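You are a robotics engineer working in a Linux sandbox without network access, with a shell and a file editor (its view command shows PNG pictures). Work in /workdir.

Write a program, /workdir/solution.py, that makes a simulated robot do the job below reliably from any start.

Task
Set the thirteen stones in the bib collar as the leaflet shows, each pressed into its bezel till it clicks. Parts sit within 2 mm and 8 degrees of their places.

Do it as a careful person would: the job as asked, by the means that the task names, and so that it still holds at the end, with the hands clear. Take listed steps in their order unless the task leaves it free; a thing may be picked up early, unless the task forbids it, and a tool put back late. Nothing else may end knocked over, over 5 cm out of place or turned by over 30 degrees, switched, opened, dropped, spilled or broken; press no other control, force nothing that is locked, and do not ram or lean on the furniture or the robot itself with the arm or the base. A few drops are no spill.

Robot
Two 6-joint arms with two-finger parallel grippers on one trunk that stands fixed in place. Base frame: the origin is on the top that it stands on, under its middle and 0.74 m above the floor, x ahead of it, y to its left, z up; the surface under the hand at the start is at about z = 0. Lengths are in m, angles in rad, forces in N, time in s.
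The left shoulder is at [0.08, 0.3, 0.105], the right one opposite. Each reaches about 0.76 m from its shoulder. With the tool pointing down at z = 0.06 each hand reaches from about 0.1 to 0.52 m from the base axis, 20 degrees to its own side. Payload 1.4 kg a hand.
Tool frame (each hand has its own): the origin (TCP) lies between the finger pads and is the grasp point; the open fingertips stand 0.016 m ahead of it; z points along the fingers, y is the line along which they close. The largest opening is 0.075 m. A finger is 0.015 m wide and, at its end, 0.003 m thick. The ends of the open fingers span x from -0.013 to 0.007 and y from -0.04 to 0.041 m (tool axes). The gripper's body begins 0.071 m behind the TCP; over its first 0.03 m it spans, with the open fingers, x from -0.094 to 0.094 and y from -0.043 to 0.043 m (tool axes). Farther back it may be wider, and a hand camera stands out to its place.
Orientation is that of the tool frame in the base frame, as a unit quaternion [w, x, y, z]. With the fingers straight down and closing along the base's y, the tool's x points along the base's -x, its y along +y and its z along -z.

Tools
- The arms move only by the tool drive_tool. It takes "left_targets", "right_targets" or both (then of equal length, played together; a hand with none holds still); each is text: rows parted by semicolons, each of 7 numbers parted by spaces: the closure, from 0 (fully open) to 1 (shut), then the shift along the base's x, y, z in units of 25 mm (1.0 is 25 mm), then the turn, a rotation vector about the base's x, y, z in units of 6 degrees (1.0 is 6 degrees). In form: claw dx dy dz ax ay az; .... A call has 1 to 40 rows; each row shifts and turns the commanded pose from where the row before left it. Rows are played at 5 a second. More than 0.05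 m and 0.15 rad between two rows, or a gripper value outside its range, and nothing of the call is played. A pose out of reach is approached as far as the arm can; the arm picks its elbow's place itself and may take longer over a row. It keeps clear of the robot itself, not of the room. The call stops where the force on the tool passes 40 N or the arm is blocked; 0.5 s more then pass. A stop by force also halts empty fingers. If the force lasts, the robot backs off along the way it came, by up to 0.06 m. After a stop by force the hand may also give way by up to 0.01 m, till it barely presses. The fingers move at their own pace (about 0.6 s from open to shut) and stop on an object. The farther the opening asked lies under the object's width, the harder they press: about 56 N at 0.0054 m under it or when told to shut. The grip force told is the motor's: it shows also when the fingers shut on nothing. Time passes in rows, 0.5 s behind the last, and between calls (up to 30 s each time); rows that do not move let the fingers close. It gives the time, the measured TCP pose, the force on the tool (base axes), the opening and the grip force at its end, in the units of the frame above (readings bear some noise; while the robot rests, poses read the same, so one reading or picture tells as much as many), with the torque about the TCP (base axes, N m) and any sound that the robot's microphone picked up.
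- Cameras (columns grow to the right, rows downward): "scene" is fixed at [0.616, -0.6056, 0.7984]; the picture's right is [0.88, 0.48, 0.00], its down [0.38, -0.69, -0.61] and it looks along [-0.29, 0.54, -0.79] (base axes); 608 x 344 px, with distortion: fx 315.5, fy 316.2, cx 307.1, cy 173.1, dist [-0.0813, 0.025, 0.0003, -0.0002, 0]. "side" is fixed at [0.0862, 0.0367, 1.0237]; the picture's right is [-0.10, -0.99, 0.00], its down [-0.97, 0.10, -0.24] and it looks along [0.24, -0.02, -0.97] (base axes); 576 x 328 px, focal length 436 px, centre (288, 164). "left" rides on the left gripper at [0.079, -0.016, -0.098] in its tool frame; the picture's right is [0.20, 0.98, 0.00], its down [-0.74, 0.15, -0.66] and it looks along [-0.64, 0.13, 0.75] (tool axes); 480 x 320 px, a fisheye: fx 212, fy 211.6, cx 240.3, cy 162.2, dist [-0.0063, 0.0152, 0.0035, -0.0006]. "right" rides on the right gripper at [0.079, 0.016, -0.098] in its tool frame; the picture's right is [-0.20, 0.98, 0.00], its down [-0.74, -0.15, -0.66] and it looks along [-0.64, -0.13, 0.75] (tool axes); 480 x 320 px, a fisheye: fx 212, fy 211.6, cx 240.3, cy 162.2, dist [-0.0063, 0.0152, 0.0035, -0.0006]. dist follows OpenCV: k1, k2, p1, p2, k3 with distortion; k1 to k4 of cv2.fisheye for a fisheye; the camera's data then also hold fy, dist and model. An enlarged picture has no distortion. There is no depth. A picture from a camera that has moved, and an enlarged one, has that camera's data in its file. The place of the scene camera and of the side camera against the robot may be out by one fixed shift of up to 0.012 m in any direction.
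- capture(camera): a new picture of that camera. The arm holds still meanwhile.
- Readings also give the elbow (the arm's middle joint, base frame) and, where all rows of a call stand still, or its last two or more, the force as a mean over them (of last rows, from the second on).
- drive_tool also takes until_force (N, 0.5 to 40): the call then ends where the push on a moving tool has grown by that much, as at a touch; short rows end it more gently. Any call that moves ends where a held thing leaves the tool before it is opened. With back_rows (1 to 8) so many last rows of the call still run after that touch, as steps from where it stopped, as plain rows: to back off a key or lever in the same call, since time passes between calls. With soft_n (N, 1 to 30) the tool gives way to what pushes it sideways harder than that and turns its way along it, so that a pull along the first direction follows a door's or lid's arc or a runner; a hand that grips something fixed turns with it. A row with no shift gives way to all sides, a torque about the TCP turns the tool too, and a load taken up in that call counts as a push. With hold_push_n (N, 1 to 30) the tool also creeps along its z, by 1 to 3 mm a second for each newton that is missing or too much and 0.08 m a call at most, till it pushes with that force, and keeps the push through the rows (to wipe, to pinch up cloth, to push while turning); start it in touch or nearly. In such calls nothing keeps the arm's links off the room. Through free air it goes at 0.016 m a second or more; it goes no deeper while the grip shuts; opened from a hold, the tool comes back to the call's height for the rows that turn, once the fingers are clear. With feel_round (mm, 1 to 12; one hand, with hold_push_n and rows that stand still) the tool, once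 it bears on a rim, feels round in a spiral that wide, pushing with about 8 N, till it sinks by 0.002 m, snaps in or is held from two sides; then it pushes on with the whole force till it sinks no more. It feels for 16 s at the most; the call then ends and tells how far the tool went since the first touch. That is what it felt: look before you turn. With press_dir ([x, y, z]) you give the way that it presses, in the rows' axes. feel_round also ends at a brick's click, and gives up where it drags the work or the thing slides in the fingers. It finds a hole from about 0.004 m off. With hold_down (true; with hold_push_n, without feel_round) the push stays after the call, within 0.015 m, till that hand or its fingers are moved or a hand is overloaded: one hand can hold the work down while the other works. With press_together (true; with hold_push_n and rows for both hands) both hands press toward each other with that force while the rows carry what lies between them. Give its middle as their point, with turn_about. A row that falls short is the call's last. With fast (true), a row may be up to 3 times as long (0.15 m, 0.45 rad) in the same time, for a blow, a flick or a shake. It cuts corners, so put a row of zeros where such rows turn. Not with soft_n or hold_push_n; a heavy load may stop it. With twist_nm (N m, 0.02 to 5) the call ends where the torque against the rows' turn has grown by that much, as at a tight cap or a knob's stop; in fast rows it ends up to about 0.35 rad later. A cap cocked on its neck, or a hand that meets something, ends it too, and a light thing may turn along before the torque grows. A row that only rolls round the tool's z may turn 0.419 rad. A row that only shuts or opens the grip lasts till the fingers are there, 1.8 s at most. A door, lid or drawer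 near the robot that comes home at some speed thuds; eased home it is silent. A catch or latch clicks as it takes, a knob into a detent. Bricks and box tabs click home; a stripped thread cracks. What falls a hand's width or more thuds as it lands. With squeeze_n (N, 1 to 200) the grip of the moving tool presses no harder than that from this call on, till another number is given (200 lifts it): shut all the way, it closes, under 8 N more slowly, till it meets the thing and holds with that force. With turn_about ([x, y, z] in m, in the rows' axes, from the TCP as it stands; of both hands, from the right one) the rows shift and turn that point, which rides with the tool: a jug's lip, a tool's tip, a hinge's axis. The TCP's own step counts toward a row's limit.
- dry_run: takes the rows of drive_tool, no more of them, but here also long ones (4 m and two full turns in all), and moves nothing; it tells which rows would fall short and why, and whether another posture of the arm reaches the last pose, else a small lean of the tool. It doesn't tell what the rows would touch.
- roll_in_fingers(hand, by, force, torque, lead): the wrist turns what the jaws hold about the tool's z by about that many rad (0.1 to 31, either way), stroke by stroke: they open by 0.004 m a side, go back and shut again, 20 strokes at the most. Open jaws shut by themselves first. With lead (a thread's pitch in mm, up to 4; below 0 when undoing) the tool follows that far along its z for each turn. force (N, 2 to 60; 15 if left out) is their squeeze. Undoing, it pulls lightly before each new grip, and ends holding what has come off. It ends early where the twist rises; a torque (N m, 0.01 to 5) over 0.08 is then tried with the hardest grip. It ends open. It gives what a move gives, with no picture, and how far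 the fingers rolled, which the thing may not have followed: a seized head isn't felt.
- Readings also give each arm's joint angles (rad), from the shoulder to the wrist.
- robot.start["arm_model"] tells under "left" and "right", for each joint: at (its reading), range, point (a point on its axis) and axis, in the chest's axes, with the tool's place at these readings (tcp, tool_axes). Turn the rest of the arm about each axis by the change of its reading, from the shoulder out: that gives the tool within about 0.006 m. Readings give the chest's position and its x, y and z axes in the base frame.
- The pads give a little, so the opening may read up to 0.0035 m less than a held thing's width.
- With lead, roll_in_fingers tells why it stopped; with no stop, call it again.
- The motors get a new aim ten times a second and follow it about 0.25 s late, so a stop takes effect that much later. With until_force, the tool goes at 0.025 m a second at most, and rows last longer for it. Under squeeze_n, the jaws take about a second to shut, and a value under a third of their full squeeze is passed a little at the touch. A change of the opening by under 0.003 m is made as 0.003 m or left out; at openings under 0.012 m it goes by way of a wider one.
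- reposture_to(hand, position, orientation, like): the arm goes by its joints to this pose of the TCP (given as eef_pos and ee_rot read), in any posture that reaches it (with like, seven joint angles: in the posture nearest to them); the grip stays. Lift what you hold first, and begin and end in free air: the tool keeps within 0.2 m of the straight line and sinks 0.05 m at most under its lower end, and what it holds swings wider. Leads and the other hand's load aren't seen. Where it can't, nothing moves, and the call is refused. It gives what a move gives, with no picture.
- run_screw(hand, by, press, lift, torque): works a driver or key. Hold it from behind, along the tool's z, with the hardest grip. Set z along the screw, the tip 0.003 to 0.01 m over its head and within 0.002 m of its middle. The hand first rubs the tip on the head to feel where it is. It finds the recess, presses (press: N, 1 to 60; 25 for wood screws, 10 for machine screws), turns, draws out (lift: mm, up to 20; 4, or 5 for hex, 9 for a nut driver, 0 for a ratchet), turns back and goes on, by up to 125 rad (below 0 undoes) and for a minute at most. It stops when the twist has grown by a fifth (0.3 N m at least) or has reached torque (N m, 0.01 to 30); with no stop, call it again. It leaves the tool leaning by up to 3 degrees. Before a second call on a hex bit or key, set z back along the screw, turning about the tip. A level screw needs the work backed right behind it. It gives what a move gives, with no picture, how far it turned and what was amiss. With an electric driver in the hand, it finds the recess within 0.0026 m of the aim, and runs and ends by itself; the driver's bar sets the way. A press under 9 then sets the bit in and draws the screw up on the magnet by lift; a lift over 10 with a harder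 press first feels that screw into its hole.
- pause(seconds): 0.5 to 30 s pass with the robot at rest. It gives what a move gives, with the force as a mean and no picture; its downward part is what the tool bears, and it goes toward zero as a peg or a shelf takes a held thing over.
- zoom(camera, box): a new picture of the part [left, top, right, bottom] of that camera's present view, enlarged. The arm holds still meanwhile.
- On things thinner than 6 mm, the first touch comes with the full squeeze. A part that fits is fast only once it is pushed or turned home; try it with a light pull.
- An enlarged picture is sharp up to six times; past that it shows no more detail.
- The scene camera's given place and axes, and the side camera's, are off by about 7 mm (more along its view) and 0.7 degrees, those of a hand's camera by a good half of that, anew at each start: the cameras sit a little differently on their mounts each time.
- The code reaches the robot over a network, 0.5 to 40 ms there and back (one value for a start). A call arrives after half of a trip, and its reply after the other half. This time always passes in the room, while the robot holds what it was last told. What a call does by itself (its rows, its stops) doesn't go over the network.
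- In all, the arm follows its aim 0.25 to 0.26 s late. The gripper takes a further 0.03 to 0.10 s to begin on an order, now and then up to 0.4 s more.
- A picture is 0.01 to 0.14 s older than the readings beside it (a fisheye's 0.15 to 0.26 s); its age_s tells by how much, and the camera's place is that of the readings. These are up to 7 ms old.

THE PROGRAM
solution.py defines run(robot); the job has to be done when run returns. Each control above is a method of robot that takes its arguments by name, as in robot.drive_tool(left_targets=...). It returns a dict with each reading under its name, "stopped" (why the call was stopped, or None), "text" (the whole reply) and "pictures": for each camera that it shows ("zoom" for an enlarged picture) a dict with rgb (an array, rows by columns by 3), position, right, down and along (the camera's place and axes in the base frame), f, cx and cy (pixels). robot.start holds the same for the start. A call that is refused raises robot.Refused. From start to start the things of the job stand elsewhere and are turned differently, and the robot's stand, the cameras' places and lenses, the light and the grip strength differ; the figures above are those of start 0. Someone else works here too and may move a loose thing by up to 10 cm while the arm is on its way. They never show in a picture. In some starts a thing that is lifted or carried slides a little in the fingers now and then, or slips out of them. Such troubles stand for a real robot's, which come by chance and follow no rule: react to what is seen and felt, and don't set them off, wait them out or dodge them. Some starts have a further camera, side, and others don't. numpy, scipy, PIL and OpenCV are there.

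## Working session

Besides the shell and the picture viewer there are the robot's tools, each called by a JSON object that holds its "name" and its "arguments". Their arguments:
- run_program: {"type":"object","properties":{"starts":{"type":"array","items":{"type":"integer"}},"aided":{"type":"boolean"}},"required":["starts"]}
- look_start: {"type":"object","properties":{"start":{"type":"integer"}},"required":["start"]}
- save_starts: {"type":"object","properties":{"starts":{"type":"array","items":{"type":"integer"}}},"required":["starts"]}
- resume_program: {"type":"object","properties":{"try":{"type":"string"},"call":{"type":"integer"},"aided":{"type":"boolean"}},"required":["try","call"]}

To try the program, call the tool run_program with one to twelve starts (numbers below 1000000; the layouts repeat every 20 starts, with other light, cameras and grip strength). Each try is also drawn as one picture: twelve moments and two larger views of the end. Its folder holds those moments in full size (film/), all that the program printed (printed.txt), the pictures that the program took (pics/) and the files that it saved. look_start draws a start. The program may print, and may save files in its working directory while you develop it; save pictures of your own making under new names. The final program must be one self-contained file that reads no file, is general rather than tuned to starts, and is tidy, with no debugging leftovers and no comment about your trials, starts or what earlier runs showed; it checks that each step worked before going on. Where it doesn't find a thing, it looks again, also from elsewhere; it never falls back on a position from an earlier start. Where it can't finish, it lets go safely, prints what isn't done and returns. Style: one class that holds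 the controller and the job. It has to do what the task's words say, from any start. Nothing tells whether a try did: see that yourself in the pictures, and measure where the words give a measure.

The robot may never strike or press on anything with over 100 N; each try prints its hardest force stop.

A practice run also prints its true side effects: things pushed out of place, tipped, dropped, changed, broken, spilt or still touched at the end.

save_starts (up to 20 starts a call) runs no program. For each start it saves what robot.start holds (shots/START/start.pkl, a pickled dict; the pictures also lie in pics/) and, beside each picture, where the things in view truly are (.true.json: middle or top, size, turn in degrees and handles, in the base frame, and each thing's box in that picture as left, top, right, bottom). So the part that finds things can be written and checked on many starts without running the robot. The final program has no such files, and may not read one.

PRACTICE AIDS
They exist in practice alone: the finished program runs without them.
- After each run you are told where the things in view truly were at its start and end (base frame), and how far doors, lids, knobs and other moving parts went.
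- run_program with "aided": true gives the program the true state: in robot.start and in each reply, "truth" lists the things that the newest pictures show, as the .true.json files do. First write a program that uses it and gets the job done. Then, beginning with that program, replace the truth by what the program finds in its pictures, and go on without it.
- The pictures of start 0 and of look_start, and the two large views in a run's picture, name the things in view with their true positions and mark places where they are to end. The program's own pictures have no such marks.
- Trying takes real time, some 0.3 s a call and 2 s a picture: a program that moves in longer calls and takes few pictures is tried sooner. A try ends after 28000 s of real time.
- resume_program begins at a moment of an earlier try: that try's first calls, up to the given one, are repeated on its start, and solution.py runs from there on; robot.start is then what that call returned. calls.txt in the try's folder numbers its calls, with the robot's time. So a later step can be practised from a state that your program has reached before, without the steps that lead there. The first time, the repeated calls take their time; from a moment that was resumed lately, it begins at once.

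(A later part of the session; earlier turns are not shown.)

{"name": "run_program", "arguments": {"starts": [44,53,51,54,50,41,42,46,52,56,59,43], "aided": false}}

```text
start 44: the program ran to its end; ended at 1055 s after 663 calls; force stops 0; side effects: none; picture: runs/034_start44/film.png
truly, at the start (base frame, m): teal round stone middle [0.356, -0.003, 0.018], turned 40.0 degrees; teal round stone middle [0.29, -0.021, 0.018], turned -87.0 degrees; teal round stone middle [0.395, 0.033, 0.018], turned -50.0 degrees; teal round stone middle [0.129, 0.023, 0.018], turned 129.0 degrees; red round stone middle [0.658, -0.195, 0.018], turned 117.0 degrees; red round stone middle [0.59, -0.163, 0.018], turned -103.0 degrees; yellow round stone middle [0.397, 0.076, 0.018], turned -142.0 degrees; purple hexagon stone middle [0.506, -0.318, 0.018], turned 100.0 degrees; green drop stone middle [0.214, -0.066, 0.018], turned 102.0 degrees; white oval stone middle [0.22, 0.155, 0.018], turned 73.0 degrees; white oval stone middle [0.129, 0.085, 0.018], turned 116.0 degrees; blue square stone middle [0.596, -0.284, 0.018], turned -81.0 degrees; blue square stone middle [0.315, -0.215, 0.018], turned -1.0 degrees; bib collar middle [0.423, -0.1, 0.015], turned -45.0 degrees; beige project board middle [0.414, -0.11, 0.009], turned -45.0 degrees; leaflet middle [0.593, 0.084, 0.133], turned -45.0 degrees
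truly, at the end (base frame, m): teal round stone middle [0.49, -0.142, 0.021], turned 86.0 degrees; teal round stone middle [0.384, -0.099, 0.021], turned -119.0 degrees; teal round stone middle [0.429, -0.142, 0.021], turned -172.0 degrees; teal round stone middle [0.382, -0.038, 0.021], turned -122.0 degrees; red round stone middle [0.46, -0.148, 0.021], turned 163.0 degrees; red round stone middle [0.377, -0.069, 0.021], turned -77.0 degrees; yellow round stone middle [0.402, -0.125, 0.021], turned 84.0 degrees; purple hexagon stone middle [0.382, -0.146, 0.021], turned -163.0 degrees; green drop stone middle [0.358, -0.171, 0.021], turned -44.0 degrees; white oval stone middle [0.407, -0.169, 0.021], turned -46.0 degrees; white oval stone middle [0.358, -0.122, 0.021], turned 133.0 degrees; blue square stone middle [0.44, -0.177, 0.021], turned -44.0 degrees; blue square stone middle [0.349, -0.089, 0.021], turned 46.0 degrees; bib collar middle [0.426, -0.101, 0.015], turned -44.0 degrees; beige project board middle [0.414, -0.11, 0.009], turned -45.0 degrees; leaflet middle [0.593, 0.084, 0.133], turned -45.0 degrees
trying again: the white stone is not where it was
all thirteen stones clicked home

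start 53: the program ran to its end; ended at 1686 s after 1223 calls; force stops 0; side effects: none; picture: runs/034_start53/film.png
truly, at the start (base frame, m): teal round stone middle [0.419, -0.246, 0.018], turned 86.0 degrees; teal round stone middle [0.431, 0.104, 0.018], turned 100.0 degrees; teal round stone middle [0.49, -0.298, 0.018], turned -179.0 degrees; teal round stone middle [0.28, 0.231, 0.006], turned 59.0 degrees; red round stone middle [0.359, -0.474, 0.006], turned 44.0 degrees; red round stone middle [0.364, -0.321, 0.018], turned 43.0 degrees; yellow round stone middle [0.482, 0.008, 0.018], turned 88.0 degrees; purple hexagon stone middle [0.149, -0.296, 0.006], turned -121.0 degrees; green drop stone middle [0.312, 0.081, 0.018], turned 61.0 degrees; white oval stone middle [0.445, 0.161, 0.018], turned 44.0 degrees; white oval stone middle [0.197, 0.067, 0.006], turned -19.0 degrees; blue square stone middle [0.344, -0.432, 0.018], turned -81.0 degrees; blue square stone middle [0.193, -0.177, 0.006], turned 151.0 degrees; beige project board middle [0.365, -0.12, 0.009], turned -90.0 degrees; bib collar middle [0.378, -0.12, 0.015], turned -90.0 degrees; leaflet middle [0.636, -0.069, 0.133], turned -91.0 degrees
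truly, at the end (base frame, m): teal round stone middle [0.35, -0.152, 0.021], turned 100.0 degrees; teal round stone middle [0.349, -0.091, 0.021], turned 44.0 degrees; teal round stone middle [0.394, -0.195, 0.021], turned 105.0 degrees; teal round stone middle [0.39, -0.045, 0.021], turned 48.0 degrees; red round stone middle [0.368, -0.178, 0.021], turned 136.0 degrees; red round stone middle [0.365, -0.064, 0.021], turned 44.0 degrees; yellow round stone middle [0.344, -0.121, 0.021], turned 103.0 degrees; purple hexagon stone middle [0.149, -0.296, 0.006], turned -121.0 degrees; green drop stone middle [0.28, -0.123, 0.021], turned -87.0 degrees; white oval stone middle [0.314, -0.088, 0.021], turned 95.0 degrees; white oval stone middle [0.315, -0.156, 0.021], turned -90.0 degrees; blue square stone middle [0.33, -0.059, 0.021], turned -88.0 degrees; blue square stone middle [0.333, -0.185, 0.021], turned 2.0 degrees; bib collar middle [0.377, -0.121, 0.015], turned -89.0 degrees; beige project board middle [0.365, -0.12, 0.009], turned -90.0 degrees
trying again: what looked like a blue stone has not its shape
trying again: the blue stone is not where it was
trying again: stopped in row 28 (left hand): the arm was blocked (arm near the other arm); the commanded pose is now the measured one
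trying again: stopped in row 20 (right hand): the arm was blocked (arm near the robot's body); the commanded pose is now the measured one
trying again: no hand can get a view of the purple stone
trying again: no hand can get a view of the purple stone
trying again: no hand can get a view of the purple stone
trying again: no hand can get a view of the purple stone
trying again: no hand can get a view of the purple stone
trying again: no hand can get a view of the purple stone
trying again: the right arm fell short
trying again: no hand can get a view of the purple stone
trying again: no hand can get a view of the purple stone
trying again: no hand can get a view of the purple stone
trying again: no hand can get a view of the purple stone
trying again: no hand can get a view of the purple stone
trying again: no hand can get a view of the purple stone
trying again: no hand can get a view of the purple stone
trying again: no purple stone is in sight
trying again: no purple stone is in sight
trying again: no purple stone is in sight
trying again: no purple stone is in sight
trying again: no purple stone is in sight
trying again: no purple stone is in sight
trying again: no hand can get a view of the purple stone
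trying again: no hand can get a view of the purple stone
trying again: no hand can get a view of the purple stone
trying again: no hand can get a view of the purple stone
trying again: no hand can get a view of the purple stone
trying again: no purple stone is in sight
trying again: no purple stone is in sight
trying again: no purple stone is in sight
trying again: no purple stone is in sight
trying again: no purple stone is in sight
not set: purple hexagon

start 51: the program ran to its end; ended at 1038 s after 670 calls; force stops 0; side effects: none; picture: runs/034_start51/film.png
truly, at the start (base frame, m): teal round stone middle [0.49, 0.13, 0.018], turned -142.0 degrees; teal round stone middle [0.34, 0.168, 0.018], turned -116.0 degrees; teal round stone middle [0.402, -0.247, 0.018], turned 75.0 degrees; teal round stone middle [0.187, -0.026, 0.007], turned 81.0 degrees; red round stone middle [0.433, -0.377, 0.006], turned -81.0 degrees; red round stone middle [0.359, -0.192, 0.018], turned 103.0 degrees; yellow round stone middle [0.371, 0.207, 0.018], turned -93.0 degrees; purple hexagon stone middle [0.207, -0.223, 0.011], turned 90.0 degrees; green drop stone middle [0.298, 0.301, 0.018], turned -98.0 degrees; white oval stone middle [0.41, 0.268, 0.018], turned -165.0 degrees; blue square stone middle [0.363, -0.378, 0.006], turned -63.0 degrees; blue square stone middle [0.235, -0.175, 0.018], turned -52.0 degrees; beige project board middle [0.365, -0.02, 0.009], turned -90.0 degrees; bib collar middle [0.378, -0.02, 0.015], turned -90.0 degrees; leaflet middle [0.623, -0.02, 0.133], turned -90.0 degrees
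truly, at the end (base frame, m): teal round stone middle [0.349, 0.014, 0.021], turned -130.0 degrees; teal round stone middle [0.392, 0.058, 0.021], turned -59.0 degrees; teal round stone middle [0.349, -0.047, 0.021], turned 113.0 degrees; teal round stone middle [0.391, -0.092, 0.021], turned 125.0 degrees; red round stone middle [0.366, -0.074, 0.021], turned 5.0 degrees; red round stone middle [0.366, 0.04, 0.021], turned 21.0 degrees; yellow round stone middle [0.343, -0.016, 0.021], turned 147.0 degrees; purple hexagon stone middle [0.313, -0.016, 0.021], turned 30.0 degrees; green drop stone middle [0.279, -0.016, 0.021], turned -91.0 degrees; white oval stone middle [0.314, 0.018, 0.021], turned -88.0 degrees; white oval stone middle [0.314, -0.05, 0.021], turned -88.0 degrees; blue square stone middle [0.331, -0.08, 0.021], turned 0.0 degrees; blue square stone middle [0.332, 0.047, 0.021], turned -91.0 degrees; bib collar middle [0.377, -0.017, 0.015], turned -90.0 degrees; beige project board middle [0.365, -0.02, 0.009], turned -90.0 degrees
trying again: stopped in row 21 (right hand): the arm was blocked; the commanded pose is now the measured one
trying again: no teal stone is in sight
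trying again: the right arm fell short
all thirteen stones clicked home

start 54: the program ran to its end; ended at 787 s after 511 calls; force stops 0; side effects: none; picture: runs/034_start54/film.png
truly, at the start (base frame, m): teal round stone middle [0.298, 0.131, 0.018], turned 166.0 degrees; teal round stone middle [0.321, -0.191, 0.018], turned -180.0 degrees; teal round stone middle [0.342, -0.229, 0.018], turned -150.0 degrees; teal round stone middle [0.226, 0.284, 0.008], turned 1.0 degrees; red round stone middle [0.362, -0.345, 0.018], turned -141.0 degrees; red round stone middle [0.288, -0.299, 0.018], turned -54.0 degrees; yellow round stone middle [0.361, 0.129, 0.018], turned -70.0 degrees; purple hexagon stone middle [0.213, -0.26, 0.018], turned -74.0 degrees; green drop stone middle [0.207, 0.159, 0.018], turned 6.0 degrees; white oval stone middle [0.324, 0.226, 0.018], turned 37.0 degrees; white oval stone middle [0.261, 0.123, 0.018], turned -139.0 degrees; blue square stone middle [0.342, -0.311, 0.018], turned -78.0 degrees; blue square stone middle [0.267, -0.342, 0.018], turned 75.0 degrees; beige project board middle [0.315, -0.07, 0.009], turned -90.0 degrees; bib collar middle [0.328, -0.07, 0.015], turned -90.0 degrees; leaflet middle [0.573, -0.07, 0.133], turned -90.0 degrees
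truly, at the end (base frame, m): teal round stone middle [0.342, 0.006, 0.021], turned 89.0 degrees; teal round stone middle [0.298, -0.099, 0.021], turned -154.0 degrees; teal round stone middle [0.339, -0.144, 0.021], turned -136.0 degrees; teal round stone middle [0.299, -0.038, 0.021], turned -39.0 degrees; red round stone middle [0.314, -0.126, 0.021], turned -102.0 degrees; red round stone middle [0.316, -0.012, 0.021], turned -16.0 degrees; yellow round stone middle [0.292, -0.069, 0.021], turned 3.0 degrees; purple hexagon stone middle [0.262, -0.068, 0.021], turned 29.0 degrees; green drop stone middle [0.228, -0.067, 0.021], turned -90.0 degrees; white oval stone middle [0.264, -0.034, 0.021], turned 91.0 degrees; white oval stone middle [0.263, -0.102, 0.021], turned -90.0 degrees; blue square stone middle [0.281, -0.005, 0.021], turned -1.0 degrees; blue square stone middle [0.279, -0.132, 0.021], turned 91.0 degrees; bib collar middle [0.326, -0.069, 0.015], turned -91.0 degrees; beige project board middle [0.315, -0.07, 0.009], turned -90.0 degrees; leaflet middle [0.573, -0.07, 0.133], turned -90.0 degrees
all thirteen stones clicked home

start 50: the program ran to its end; ended at 979 s after 618 calls; force stops 0; side effects: none; picture: runs/034_start50/film.png
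truly, at the start (base frame, m): teal round stone middle [0.364, 0.097, 0.018], turned -151.0 degrees; teal round stone middle [0.396, 0.189, 0.018], turned 33.0 degrees; teal round stone middle [0.38, -0.213, 0.018], turned -153.0 degrees; teal round stone middle [0.291, 0.285, 0.018], turned 119.0 degrees; red round stone middle [0.409, -0.274, 0.018], turned 161.0 degrees; red round stone middle [0.426, -0.192, 0.018], turned -147.0 degrees; yellow round stone middle [0.459, 0.156, 0.018], turned -138.0 degrees; purple hexagon stone middle [0.098, -0.072, 0.006], turned -11.0 degrees; green drop stone middle [0.208, 0.164, 0.014], turned -80.0 degrees; white oval stone middle [0.459, 0.216, 0.018], turned 88.0 degrees; white oval stone middle [0.192, -0.133, 0.006], turned 23.0 degrees; blue square stone middle [0.326, -0.304, 0.018], turned 88.0 degrees; blue square stone middle [0.244, -0.22, 0.018], turned 23.0 degrees; beige project board middle [0.365, -0.02, 0.009], turned -90.0 degrees; bib collar middle [0.378, -0.02, 0.015], turned -90.0 degrees; leaflet middle [0.628, 0.003, 0.133], turned -89.0 degrees
truly, at the end (base frame, m): teal round stone middle [0.35, -0.052, 0.021], turned 113.0 degrees; teal round stone middle [0.351, 0.009, 0.021], turned 3.0 degrees; teal round stone middle [0.391, -0.097, 0.021], turned 127.0 degrees; teal round stone middle [0.395, 0.053, 0.021], turned 73.0 degrees; red round stone middle [0.366, -0.079, 0.021], turned 139.0 degrees; red round stone middle [0.369, 0.035, 0.021], turned -147.0 degrees; yellow round stone middle [0.344, -0.021, 0.021], turned -111.0 degrees; purple hexagon stone middle [0.314, -0.02, 0.021], turned -92.0 degrees; green drop stone middle [0.28, -0.019, 0.021], turned -91.0 degrees; white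 oval stone middle [0.316, 0.014, 0.021], turned 91.0 degrees; white oval stone middle [0.315, -0.054, 0.021], turned 88.0 degrees; blue square stone middle [0.331, -0.084, 0.021], turned 89.0 degrees; blue square stone middle [0.334, 0.042, 0.021], turned 89.0 degrees; bib collar middle [0.378, -0.022, 0.015], turned -91.0 degrees; beige project board middle [0.365, -0.02, 0.009], turned -90.0 degrees
trying again: the white stone is not where it was
trying again: the left hand does not come to rest where it should
trying again: the green stone is not where it was
all thirteen stones clicked home

start 41: the program ran to its end; ended at 815 s after 522 calls; force stops 0; side effects: none; picture: runs/034_start41/film.png
truly, at the start (base frame, m): teal round stone middle [0.454, 0.178, 0.018], turned 83.0 degrees; teal round stone middle [0.445, 0.14, 0.018], turned 40.0 degrees; teal round stone middle [0.384, -0.238, 0.018], turned 33.0 degrees; teal round stone middle [0.275, 0.252, 0.018], turned -89.0 degrees; red round stone middle [0.442, -0.329, 0.018], turned 125.0 degrees; red round stone middle [0.449, -0.146, 0.018], turned -74.0 degrees; yellow round stone middle [0.478, 0.209, 0.018], turned -74.0 degrees; purple hexagon stone middle [0.181, -0.019, 0.006], turned -40.0 degrees; green drop stone middle [0.254, 0.15, 0.018], turned 148.0 degrees; white oval stone middle [0.33, 0.297, 0.018], turned 35.0 degrees; white oval stone middle [0.223, 0.245, 0.018], turned 17.0 degrees; blue square stone middle [0.383, -0.346, 0.018], turned 29.0 degrees; blue square stone middle [0.243, -0.151, 0.018], turned -14.0 degrees; beige project board middle [0.365, -0.02, 0.009], turned -90.0 degrees; bib collar middle [0.378, -0.02, 0.015], turned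 -90.0 degrees; leaflet middle [0.633, -0.012, 0.133], turned -91.0 degrees
truly, at the end (base frame, m): teal round stone middle [0.352, 0.015, 0.021], turned 50.0 degrees; teal round stone middle [0.35, -0.047, 0.021], turned 70.0 degrees; teal round stone middle [0.392, -0.092, 0.021], turned 74.0 degrees; teal round stone middle [0.396, 0.058, 0.021], turned -60.0 degrees; red round stone middle [0.367, -0.074, 0.021], turned 154.0 degrees; red round stone middle [0.37, 0.04, 0.021], turned -19.0 degrees; yellow round stone middle [0.345, -0.016, 0.021], turned -104.0 degrees; purple hexagon stone middle [0.315, -0.015, 0.021], turned -32.0 degrees; green drop stone middle [0.281, -0.014, 0.021], turned -92.0 degrees; white oval stone middle [0.317, 0.019, 0.021], turned 93.0 degrees; white oval stone middle [0.315, -0.049, 0.021], turned 92.0 degrees; blue square stone middle [0.332, -0.079, 0.021], turned -1.0 degrees; blue square stone middle [0.335, 0.048, 0.021], turned -91.0 degrees; bib collar middle [0.379, -0.017, 0.015], turned -92.0 degrees; beige project board middle [0.365, -0.02, 0.009], turned -90.0 degrees
all thirteen stones clicked home

start 42: the program ran to its end; ended at 950 s after 608 calls; force stops 0; side effects: none; picture: runs/034_start42/film.png
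truly, at the start (base frame, m): teal round stone middle [0.404, 0.244, 0.018], turned -89.0 degrees; teal round stone middle [0.359, 0.143, 0.018], turned -14.0 degrees; teal round stone middle [0.354, -0.169, 0.018], turned 23.0 degrees; teal round stone middle [0.224, 0.2, 0.018], turned 131.0 degrees; red round stone middle [0.388, -0.258, 0.018], turned 172.0 degrees; red round stone middle [0.402, -0.185, 0.018], turned -28.0 degrees; yellow round stone middle [0.398, 0.195, 0.018], turned 29.0 degrees; purple hexagon stone middle [0.231, -0.291, 0.018], turned -176.0 degrees; green drop stone middle [0.259, 0.369, 0.018], turned 16.0 degrees; white oval stone middle [0.301, 0.39, 0.006], turned -77.0 degrees; white oval stone middle [0.18, 0.19, 0.018], turned -43.0 degrees; blue square stone middle [0.337, -0.275, 0.018], turned 123.0 degrees; blue square stone middle [0.299, -0.328, 0.006], turned -12.0 degrees; beige project board middle [0.315, 0.03, 0.009], turned -90.0 degrees; bib collar middle [0.328, 0.03, 0.015], turned -90.0 degrees; leaflet middle [0.573, 0.03, 0.133], turned -90.0 degrees
truly, at the end (base frame, m): teal round stone middle [0.345, 0.104, 0.021], turned -104.0 degrees; teal round stone middle [0.302, -0.001, 0.021], turned -16.0 degrees; teal round stone middle [0.344, -0.046, 0.021], turned 49.0 degrees; teal round stone middle [0.302, 0.06, 0.021], turned 116.0 degrees; red round stone middle [0.318, -0.028, 0.021], turned -153.0 degrees; red round stone middle [0.319, 0.086, 0.021], turned -96.0 degrees; yellow round stone middle [0.296, 0.03, 0.021], turned -2.0 degrees; purple hexagon stone middle [0.266, 0.03, 0.021], turned -91.0 degrees; green drop stone middle [0.232, 0.03, 0.021], turned -92.0 degrees; white oval stone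 middle [0.267, -0.004, 0.021], turned 89.0 degrees; white oval stone middle [0.267, 0.064, 0.021], turned 90.0 degrees; blue square stone middle [0.284, 0.093, 0.021], turned 90.0 degrees; blue square stone middle [0.284, -0.034, 0.021], turned -180.0 degrees; bib collar middle [0.329, 0.029, 0.015], turned -90.0 degrees; beige project board middle [0.315, 0.03, 0.009], turned -90.0 degrees; leaflet middle [0.573, 0.03, 0.133], turned -90.0 degrees
trying again: the white stone is not where it was
trying again: the white stone is not where it was
all thirteen stones clicked home

start 46: the program ran to its end; ended at 888 s after 582 calls; force stops 0; side effects: none; picture: runs/034_start46/film.png
truly, at the start (base frame, m): teal round stone middle [0.326, 0.152, 0.018], turned 108.0 degrees; teal round stone middle [0.452, 0.167, 0.018], turned 102.0 degrees; teal round stone middle [0.455, -0.185, 0.018], turned 48.0 degrees; teal round stone middle [0.195, 0.151, 0.006], turned -75.0 degrees; red round stone middle [0.428, -0.327, 0.018], turned -8.0 degrees; red round stone middle [0.429, -0.242, 0.018], turned -158.0 degrees; yellow round stone middle [0.437, 0.133, 0.018], turned 180.0 degrees; purple hexagon stone middle [0.191, -0.192, 0.006], turned 39.0 degrees; green drop stone middle [0.312, 0.334, 0.006], turned 5.0 degrees; white oval stone middle [0.438, 0.259, 0.018], turned 127.0 degrees; white oval stone middle [0.276, 0.102, 0.018], turned 99.0 degrees; blue square stone middle [0.363, -0.382, 0.006], turned -147.0 degrees; blue square stone middle [0.194, -0.153, 0.006], turned 99.0 degrees; beige project board middle [0.365, -0.02, 0.009], turned -90.0 degrees; bib collar middle [0.378, -0.02, 0.015], turned -90.0 degrees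; leaflet middle [0.631, -0.061, 0.133], turned -92.0 degrees
truly, at the end (base frame, m): teal round stone middle [0.354, -0.049, 0.021], turned -178.0 degrees; teal round stone middle [0.396, 0.057, 0.021], turned 73.0 degrees; teal round stone middle [0.397, -0.093, 0.021], turned 61.0 degrees; teal round stone middle [0.353, 0.013, 0.021], turned -27.0 degrees; red round stone middle [0.371, -0.075, 0.021], turned 22.0 degrees; red round stone middle [0.37, 0.039, 0.021], turned 154.0 degrees; yellow round stone middle [0.348, -0.018, 0.021], turned 178.0 degrees; purple hexagon stone middle [0.318, -0.018, 0.021], turned -90.0 degrees; green drop stone middle [0.284, -0.018, 0.021], turned -91.0 degrees; white oval stone middle [0.318, 0.016, 0.021], turned 91.0 degrees; white oval stone middle [0.319, -0.052, 0.021], turned 92.0 degrees; blue square stone middle [0.336, -0.081, 0.021], turned -90.0 degrees; blue square stone middle [0.336, 0.045, 0.021], turned -1.0 degrees; bib collar middle [0.381, -0.018, 0.015], turned -90.0 degrees; beige project board middle [0.365, -0.02, 0.009], turned -90.0 degrees
trying again: the yellow stone is not where it was
all thirteen stones clicked home

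start 52: the program ran to its end; ended at 905 s after 580 calls; force stops 0; side effects: none; picture: runs/034_start52/film.png
truly, at the start (base frame, m): teal round stone middle [0.388, 0.167, 0.018], turned 180.0 degrees; teal round stone middle [0.422, 0.188, 0.018], turned 108.0 degrees; teal round stone middle [0.497, -0.095, 0.018], turned -149.0 degrees; teal round stone middle [0.258, 0.208, 0.018], turned 172.0 degrees; red round stone middle [0.413, -0.21, 0.018], turned -117.0 degrees; red round stone middle [0.481, 0.163, 0.018], turned 61.0 degrees; yellow round stone middle [0.461, 0.255, 0.018], turned -134.0 degrees; purple hexagon stone middle [0.208, -0.08, 0.012], turned -109.0 degrees; green drop stone middle [0.263, -0.148, 0.018], turned 92.0 degrees; white oval stone middle [0.355, 0.325, 0.018], turned -3.0 degrees; white oval stone middle [0.199, 0.205, 0.006], turned -15.0 degrees; blue square stone middle [0.462, -0.221, 0.018], turned 152.0 degrees; blue square stone middle [0.26, -0.246, 0.018], turned -88.0 degrees; beige project board middle [0.365, 0.03, 0.009], turned -90.0 degrees; bib collar middle [0.378, 0.03, 0.015], turned -90.0 degrees; leaflet middle [0.634, -0.009, 0.133], turned -90.0 degrees
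truly, at the end (base frame, m): teal round stone middle [0.353, 0.001, 0.021], turned -150.0 degrees; teal round stone middle [0.352, 0.063, 0.021], turned 93.0 degrees; teal round stone middle [0.395, -0.043, 0.021], turned 135.0 degrees; teal round stone middle [0.395, 0.107, 0.021], turned 160.0 degrees; red round stone middle [0.37, -0.025, 0.021], turned -79.0 degrees; red round stone middle [0.369, 0.089, 0.021], turned 136.0 degrees; yellow round stone middle [0.347, 0.032, 0.021], turned -179.0 degrees; purple hexagon stone middle [0.317, 0.032, 0.021], turned 30.0 degrees; green drop stone middle [0.283, 0.032, 0.021], turned -91.0 degrees; white oval stone middle [0.318, 0.066, 0.021], turned -88.0 degrees; white oval stone middle [0.318, -0.002, 0.021], turned -92.0 degrees; blue square stone middle [0.335, 0.095, 0.021], turned -90.0 degrees; blue square stone middle [0.335, -0.031, 0.021], turned 1.0 degrees; bib collar middle [0.38, 0.032, 0.015], turned -90.0 degrees; beige project board middle [0.365, 0.03, 0.009], turned -90.0 degrees
all thirteen stones clicked home

start 56: the program ran to its end; ended at 896 s after 579 calls; force stops 0; side effects: none; picture: runs/034_start56/film.png
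truly, at the start (base frame, m): teal round stone middle [0.474, 0.071, 0.018], turned -137.0 degrees; teal round stone middle [0.474, 0.001, 0.018], turned -99.0 degrees; teal round stone middle [0.324, -0.259, 0.018], turned 140.0 degrees; teal round stone middle [0.219, 0.062, 0.018], turned -133.0 degrees; red round stone middle [0.355, -0.48, 0.006], turned -163.0 degrees; red round stone middle [0.434, -0.335, 0.018], turned -66.0 degrees; yellow round stone middle [0.439, 0.062, 0.018], turned -38.0 degrees; purple hexagon stone middle [0.189, -0.297, 0.006], turned 127.0 degrees; green drop stone middle [0.293, 0.176, 0.018], turned 144.0 degrees; white oval stone middle [0.474, 0.141, 0.018], turned -102.0 degrees; white oval stone middle [0.312, 0.126, 0.018], turned 47.0 degrees; blue square stone middle [0.411, -0.417, 0.018], turned -51.0 degrees; blue square stone middle [0.196, -0.132, 0.006], turned -154.0 degrees; beige project board middle [0.365, -0.12, 0.009], turned -90.0 degrees; bib collar middle [0.378, -0.12, 0.015], turned -90.0 degrees; leaflet middle [0.634, -0.119, 0.133], turned -89.0 degrees
truly, at the end (base frame, m): teal round stone middle [0.39, -0.044, 0.021], turned -154.0 degrees; teal round stone middle [0.347, -0.15, 0.021], turned 140.0 degrees; teal round stone middle [0.39, -0.194, 0.021], turned 136.0 degrees; teal round stone middle [0.347, -0.088, 0.021], turned -166.0 degrees; red round stone middle [0.364, -0.176, 0.021], turned -84.0 degrees; red round stone middle [0.364, -0.062, 0.021], turned -16.0 degrees; yellow round stone middle [0.341, -0.119, 0.021], turned 158.0 degrees; purple hexagon stone middle [0.311, -0.119, 0.021], turned -30.0 degrees; green drop stone middle [0.277, -0.119, 0.021], turned -89.0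 degrees; white oval stone middle [0.312, -0.153, 0.021], turned -90.0 degrees; white oval stone middle [0.312, -0.085, 0.021], turned 93.0 degrees; blue square stone middle [0.33, -0.182, 0.021], turned 0.0 degrees; blue square stone middle [0.329, -0.056, 0.021], turned 89.0 degrees; bib collar middle [0.375, -0.119, 0.015], turned -90.0 degrees; beige project board middle [0.365, -0.12, 0.009], turned -90.0 degrees; leaflet middle [0.634, -0.119, 0.133], turned -89.0 degrees
all thirteen stones clicked home

start 59: the program ran to its end; ended at 938 s after 549 calls; force stops 0; side effects: none; picture: runs/034_start59/film.png
truly, at the start (base frame, m): teal round stone middle [0.319, 0.048, 0.018], turned -112.0 degrees; teal round stone middle [0.42, 0.09, 0.018], turned 157.0 degrees; teal round stone middle [0.386, -0.188, 0.018], turned 40.0 degrees; teal round stone middle [0.19, 0.226, 0.018], turned 147.0 degrees; red round stone middle [0.414, -0.329, 0.018], turned 130.0 degrees; red round stone middle [0.38, -0.252, 0.018], turned 68.0 degrees; yellow round stone middle [0.445, 0.124, 0.018], turned 32.0 degrees; purple hexagon stone middle [0.217, -0.316, 0.018], turned 165.0 degrees; green drop stone middle [0.176, -0.078, 0.018], turned -156.0 degrees; white oval stone middle [0.429, 0.196, 0.018], turned 145.0 degrees; white oval stone middle [0.14, 0.106, 0.006], turned -174.0 degrees; blue square stone middle [0.366, -0.378, 0.018], turned 26.0 degrees; blue square stone middle [0.217, -0.19, 0.018], turned -171.0 degrees; beige project board middle [0.315, -0.07, 0.009], turned -90.0 degrees; bib collar middle [0.328, -0.07, 0.015], turned -90.0 degrees; leaflet middle [0.575, -0.046, 0.133], turned -89.0 degrees
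truly, at the end (base frame, m): teal round stone middle [0.299, -0.098, 0.021], turned -39.0 degrees; teal round stone middle [0.299, -0.036, 0.021], turned 128.0 degrees; teal round stone middle [0.341, -0.142, 0.021], turned 53.0 degrees; teal round stone middle [0.342, 0.008, 0.021], turned -96.0 degrees; red round stone middle [0.316, -0.124, 0.021], turned -158.0 degrees; red round stone middle [0.316, -0.01, 0.021], turned 113.0 degrees; yellow round stone middle [0.293, -0.067, 0.021], turned 153.0 degrees; purple hexagon stone middle [0.263, -0.067, 0.021], turned 151.0 degrees; green drop stone middle [0.229, -0.067, 0.021], turned -92.0 degrees; white oval stone middle [0.264, -0.101, 0.021], turned -89.0 degrees; white oval stone middle [0.264, -0.033, 0.021], turned -91.0 degrees; blue square stone middle [0.281, -0.13, 0.021], turned 0.0 degrees; blue square stone middle [0.281, -0.004, 0.021], turned 0.0 degrees; bib collar middle [0.326, -0.067, 0.015], turned -90.0 degrees; beige project board middle [0.315, -0.07, 0.009], turned -90.0 degrees; leaflet middle [0.575, -0.046, 0.133], turned -89.0 degrees
all thirteen stones clicked home

start 43: the program ran to its end; ended at 808 s after 548 calls; force stops 0; side effects: none; picture: runs/034_start43/film.png
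truly, at the start (base frame, m): teal round stone middle [0.443, 0.066, 0.018], turned 156.0 degrees; teal round stone middle [0.358, -0.266, 0.018], turned 92.0 degrees; teal round stone middle [0.411, -0.253, 0.018], turned -167.0 degrees; teal round stone middle [0.287, 0.004, 0.018], turned 79.0 degrees; red round stone middle [0.352, -0.376, 0.018], turned 23.0 degrees; red round stone middle [0.401, -0.326, 0.018], turned 124.0 degrees; yellow round stone middle [0.381, 0.095, 0.018], turned 48.0 degrees; purple hexagon stone middle [0.308, -0.452, 0.018], turned -169.0 degrees; green drop stone middle [0.227, 0.159, 0.018], turned 45.0 degrees; white oval stone middle [0.391, 0.169, 0.018], turned -117.0 degrees; white oval stone middle [0.28, 0.159, 0.018], turned 115.0 degrees; blue square stone middle [0.421, -0.414, 0.018], turned 36.0 degrees; blue square stone middle [0.202, -0.16, 0.01], turned -89.0 degrees; beige project board middle [0.365, -0.12, 0.009], turned -90.0 degrees; bib collar middle [0.378, -0.12, 0.015], turned -90.0 degrees; leaflet middle [0.623, -0.12, 0.133], turned -90.0 degrees
truly, at the end (base frame, m): teal round stone middle [0.391, -0.045, 0.021], turned 153.0 degrees; teal round stone middle [0.392, -0.195, 0.021], turned 102.0 degrees; teal round stone middle [0.349, -0.151, 0.021], turned -141.0 degrees; teal round stone middle [0.349, -0.09, 0.021], turned 75.0 degrees; red round stone middle [0.366, -0.177, 0.021], turned 64.0 degrees; red round stone middle [0.366, -0.063, 0.021], turned 173.0 degrees; yellow round stone middle [0.343, -0.12, 0.021], turned -5.0 degrees; purple hexagon stone middle [0.313, -0.121, 0.021], turned -90.0 degrees; green drop stone middle [0.279, -0.121, 0.021], turned -91.0 degrees; white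 oval stone middle [0.314, -0.087, 0.021], turned -90.0 degrees; white oval stone middle [0.314, -0.154, 0.021], turned 90.0 degrees; blue square stone middle [0.332, -0.184, 0.021], turned 91.0 degrees; blue square stone middle [0.331, -0.057, 0.021], turned -180.0 degrees; bib collar middle [0.377, -0.12, 0.015], turned -90.0 degrees; beige project board middle [0.365, -0.12, 0.009], turned -90.0 degrees; leaflet middle [0.623, -0.12, 0.133], turned -90.0 degrees
all thirteen stones clicked home
```

```bash
cd /workdir; ls; cp -r src src_034; wc -l solution.py src/*
```

```text
dev
old
pics
runs
shots
solution.py
src
src_030
src_031
src_033
start0
tmp
  1840 solution.py
   121 src/10_head.py
    78 src/20_parts.py
   216 src/25_arm.py
   136 src/30_pics.py
   111 src/40_collar.py
   231 src/45_stone.py
    56 src/50_grasp.py
   280 src/60_motion.py
   105 src/65_look.py
   136 src/70_find.py
   113 src/75_plan.py
   253 src/80_job.py
     4 src/90_run.py
  3680 total
```

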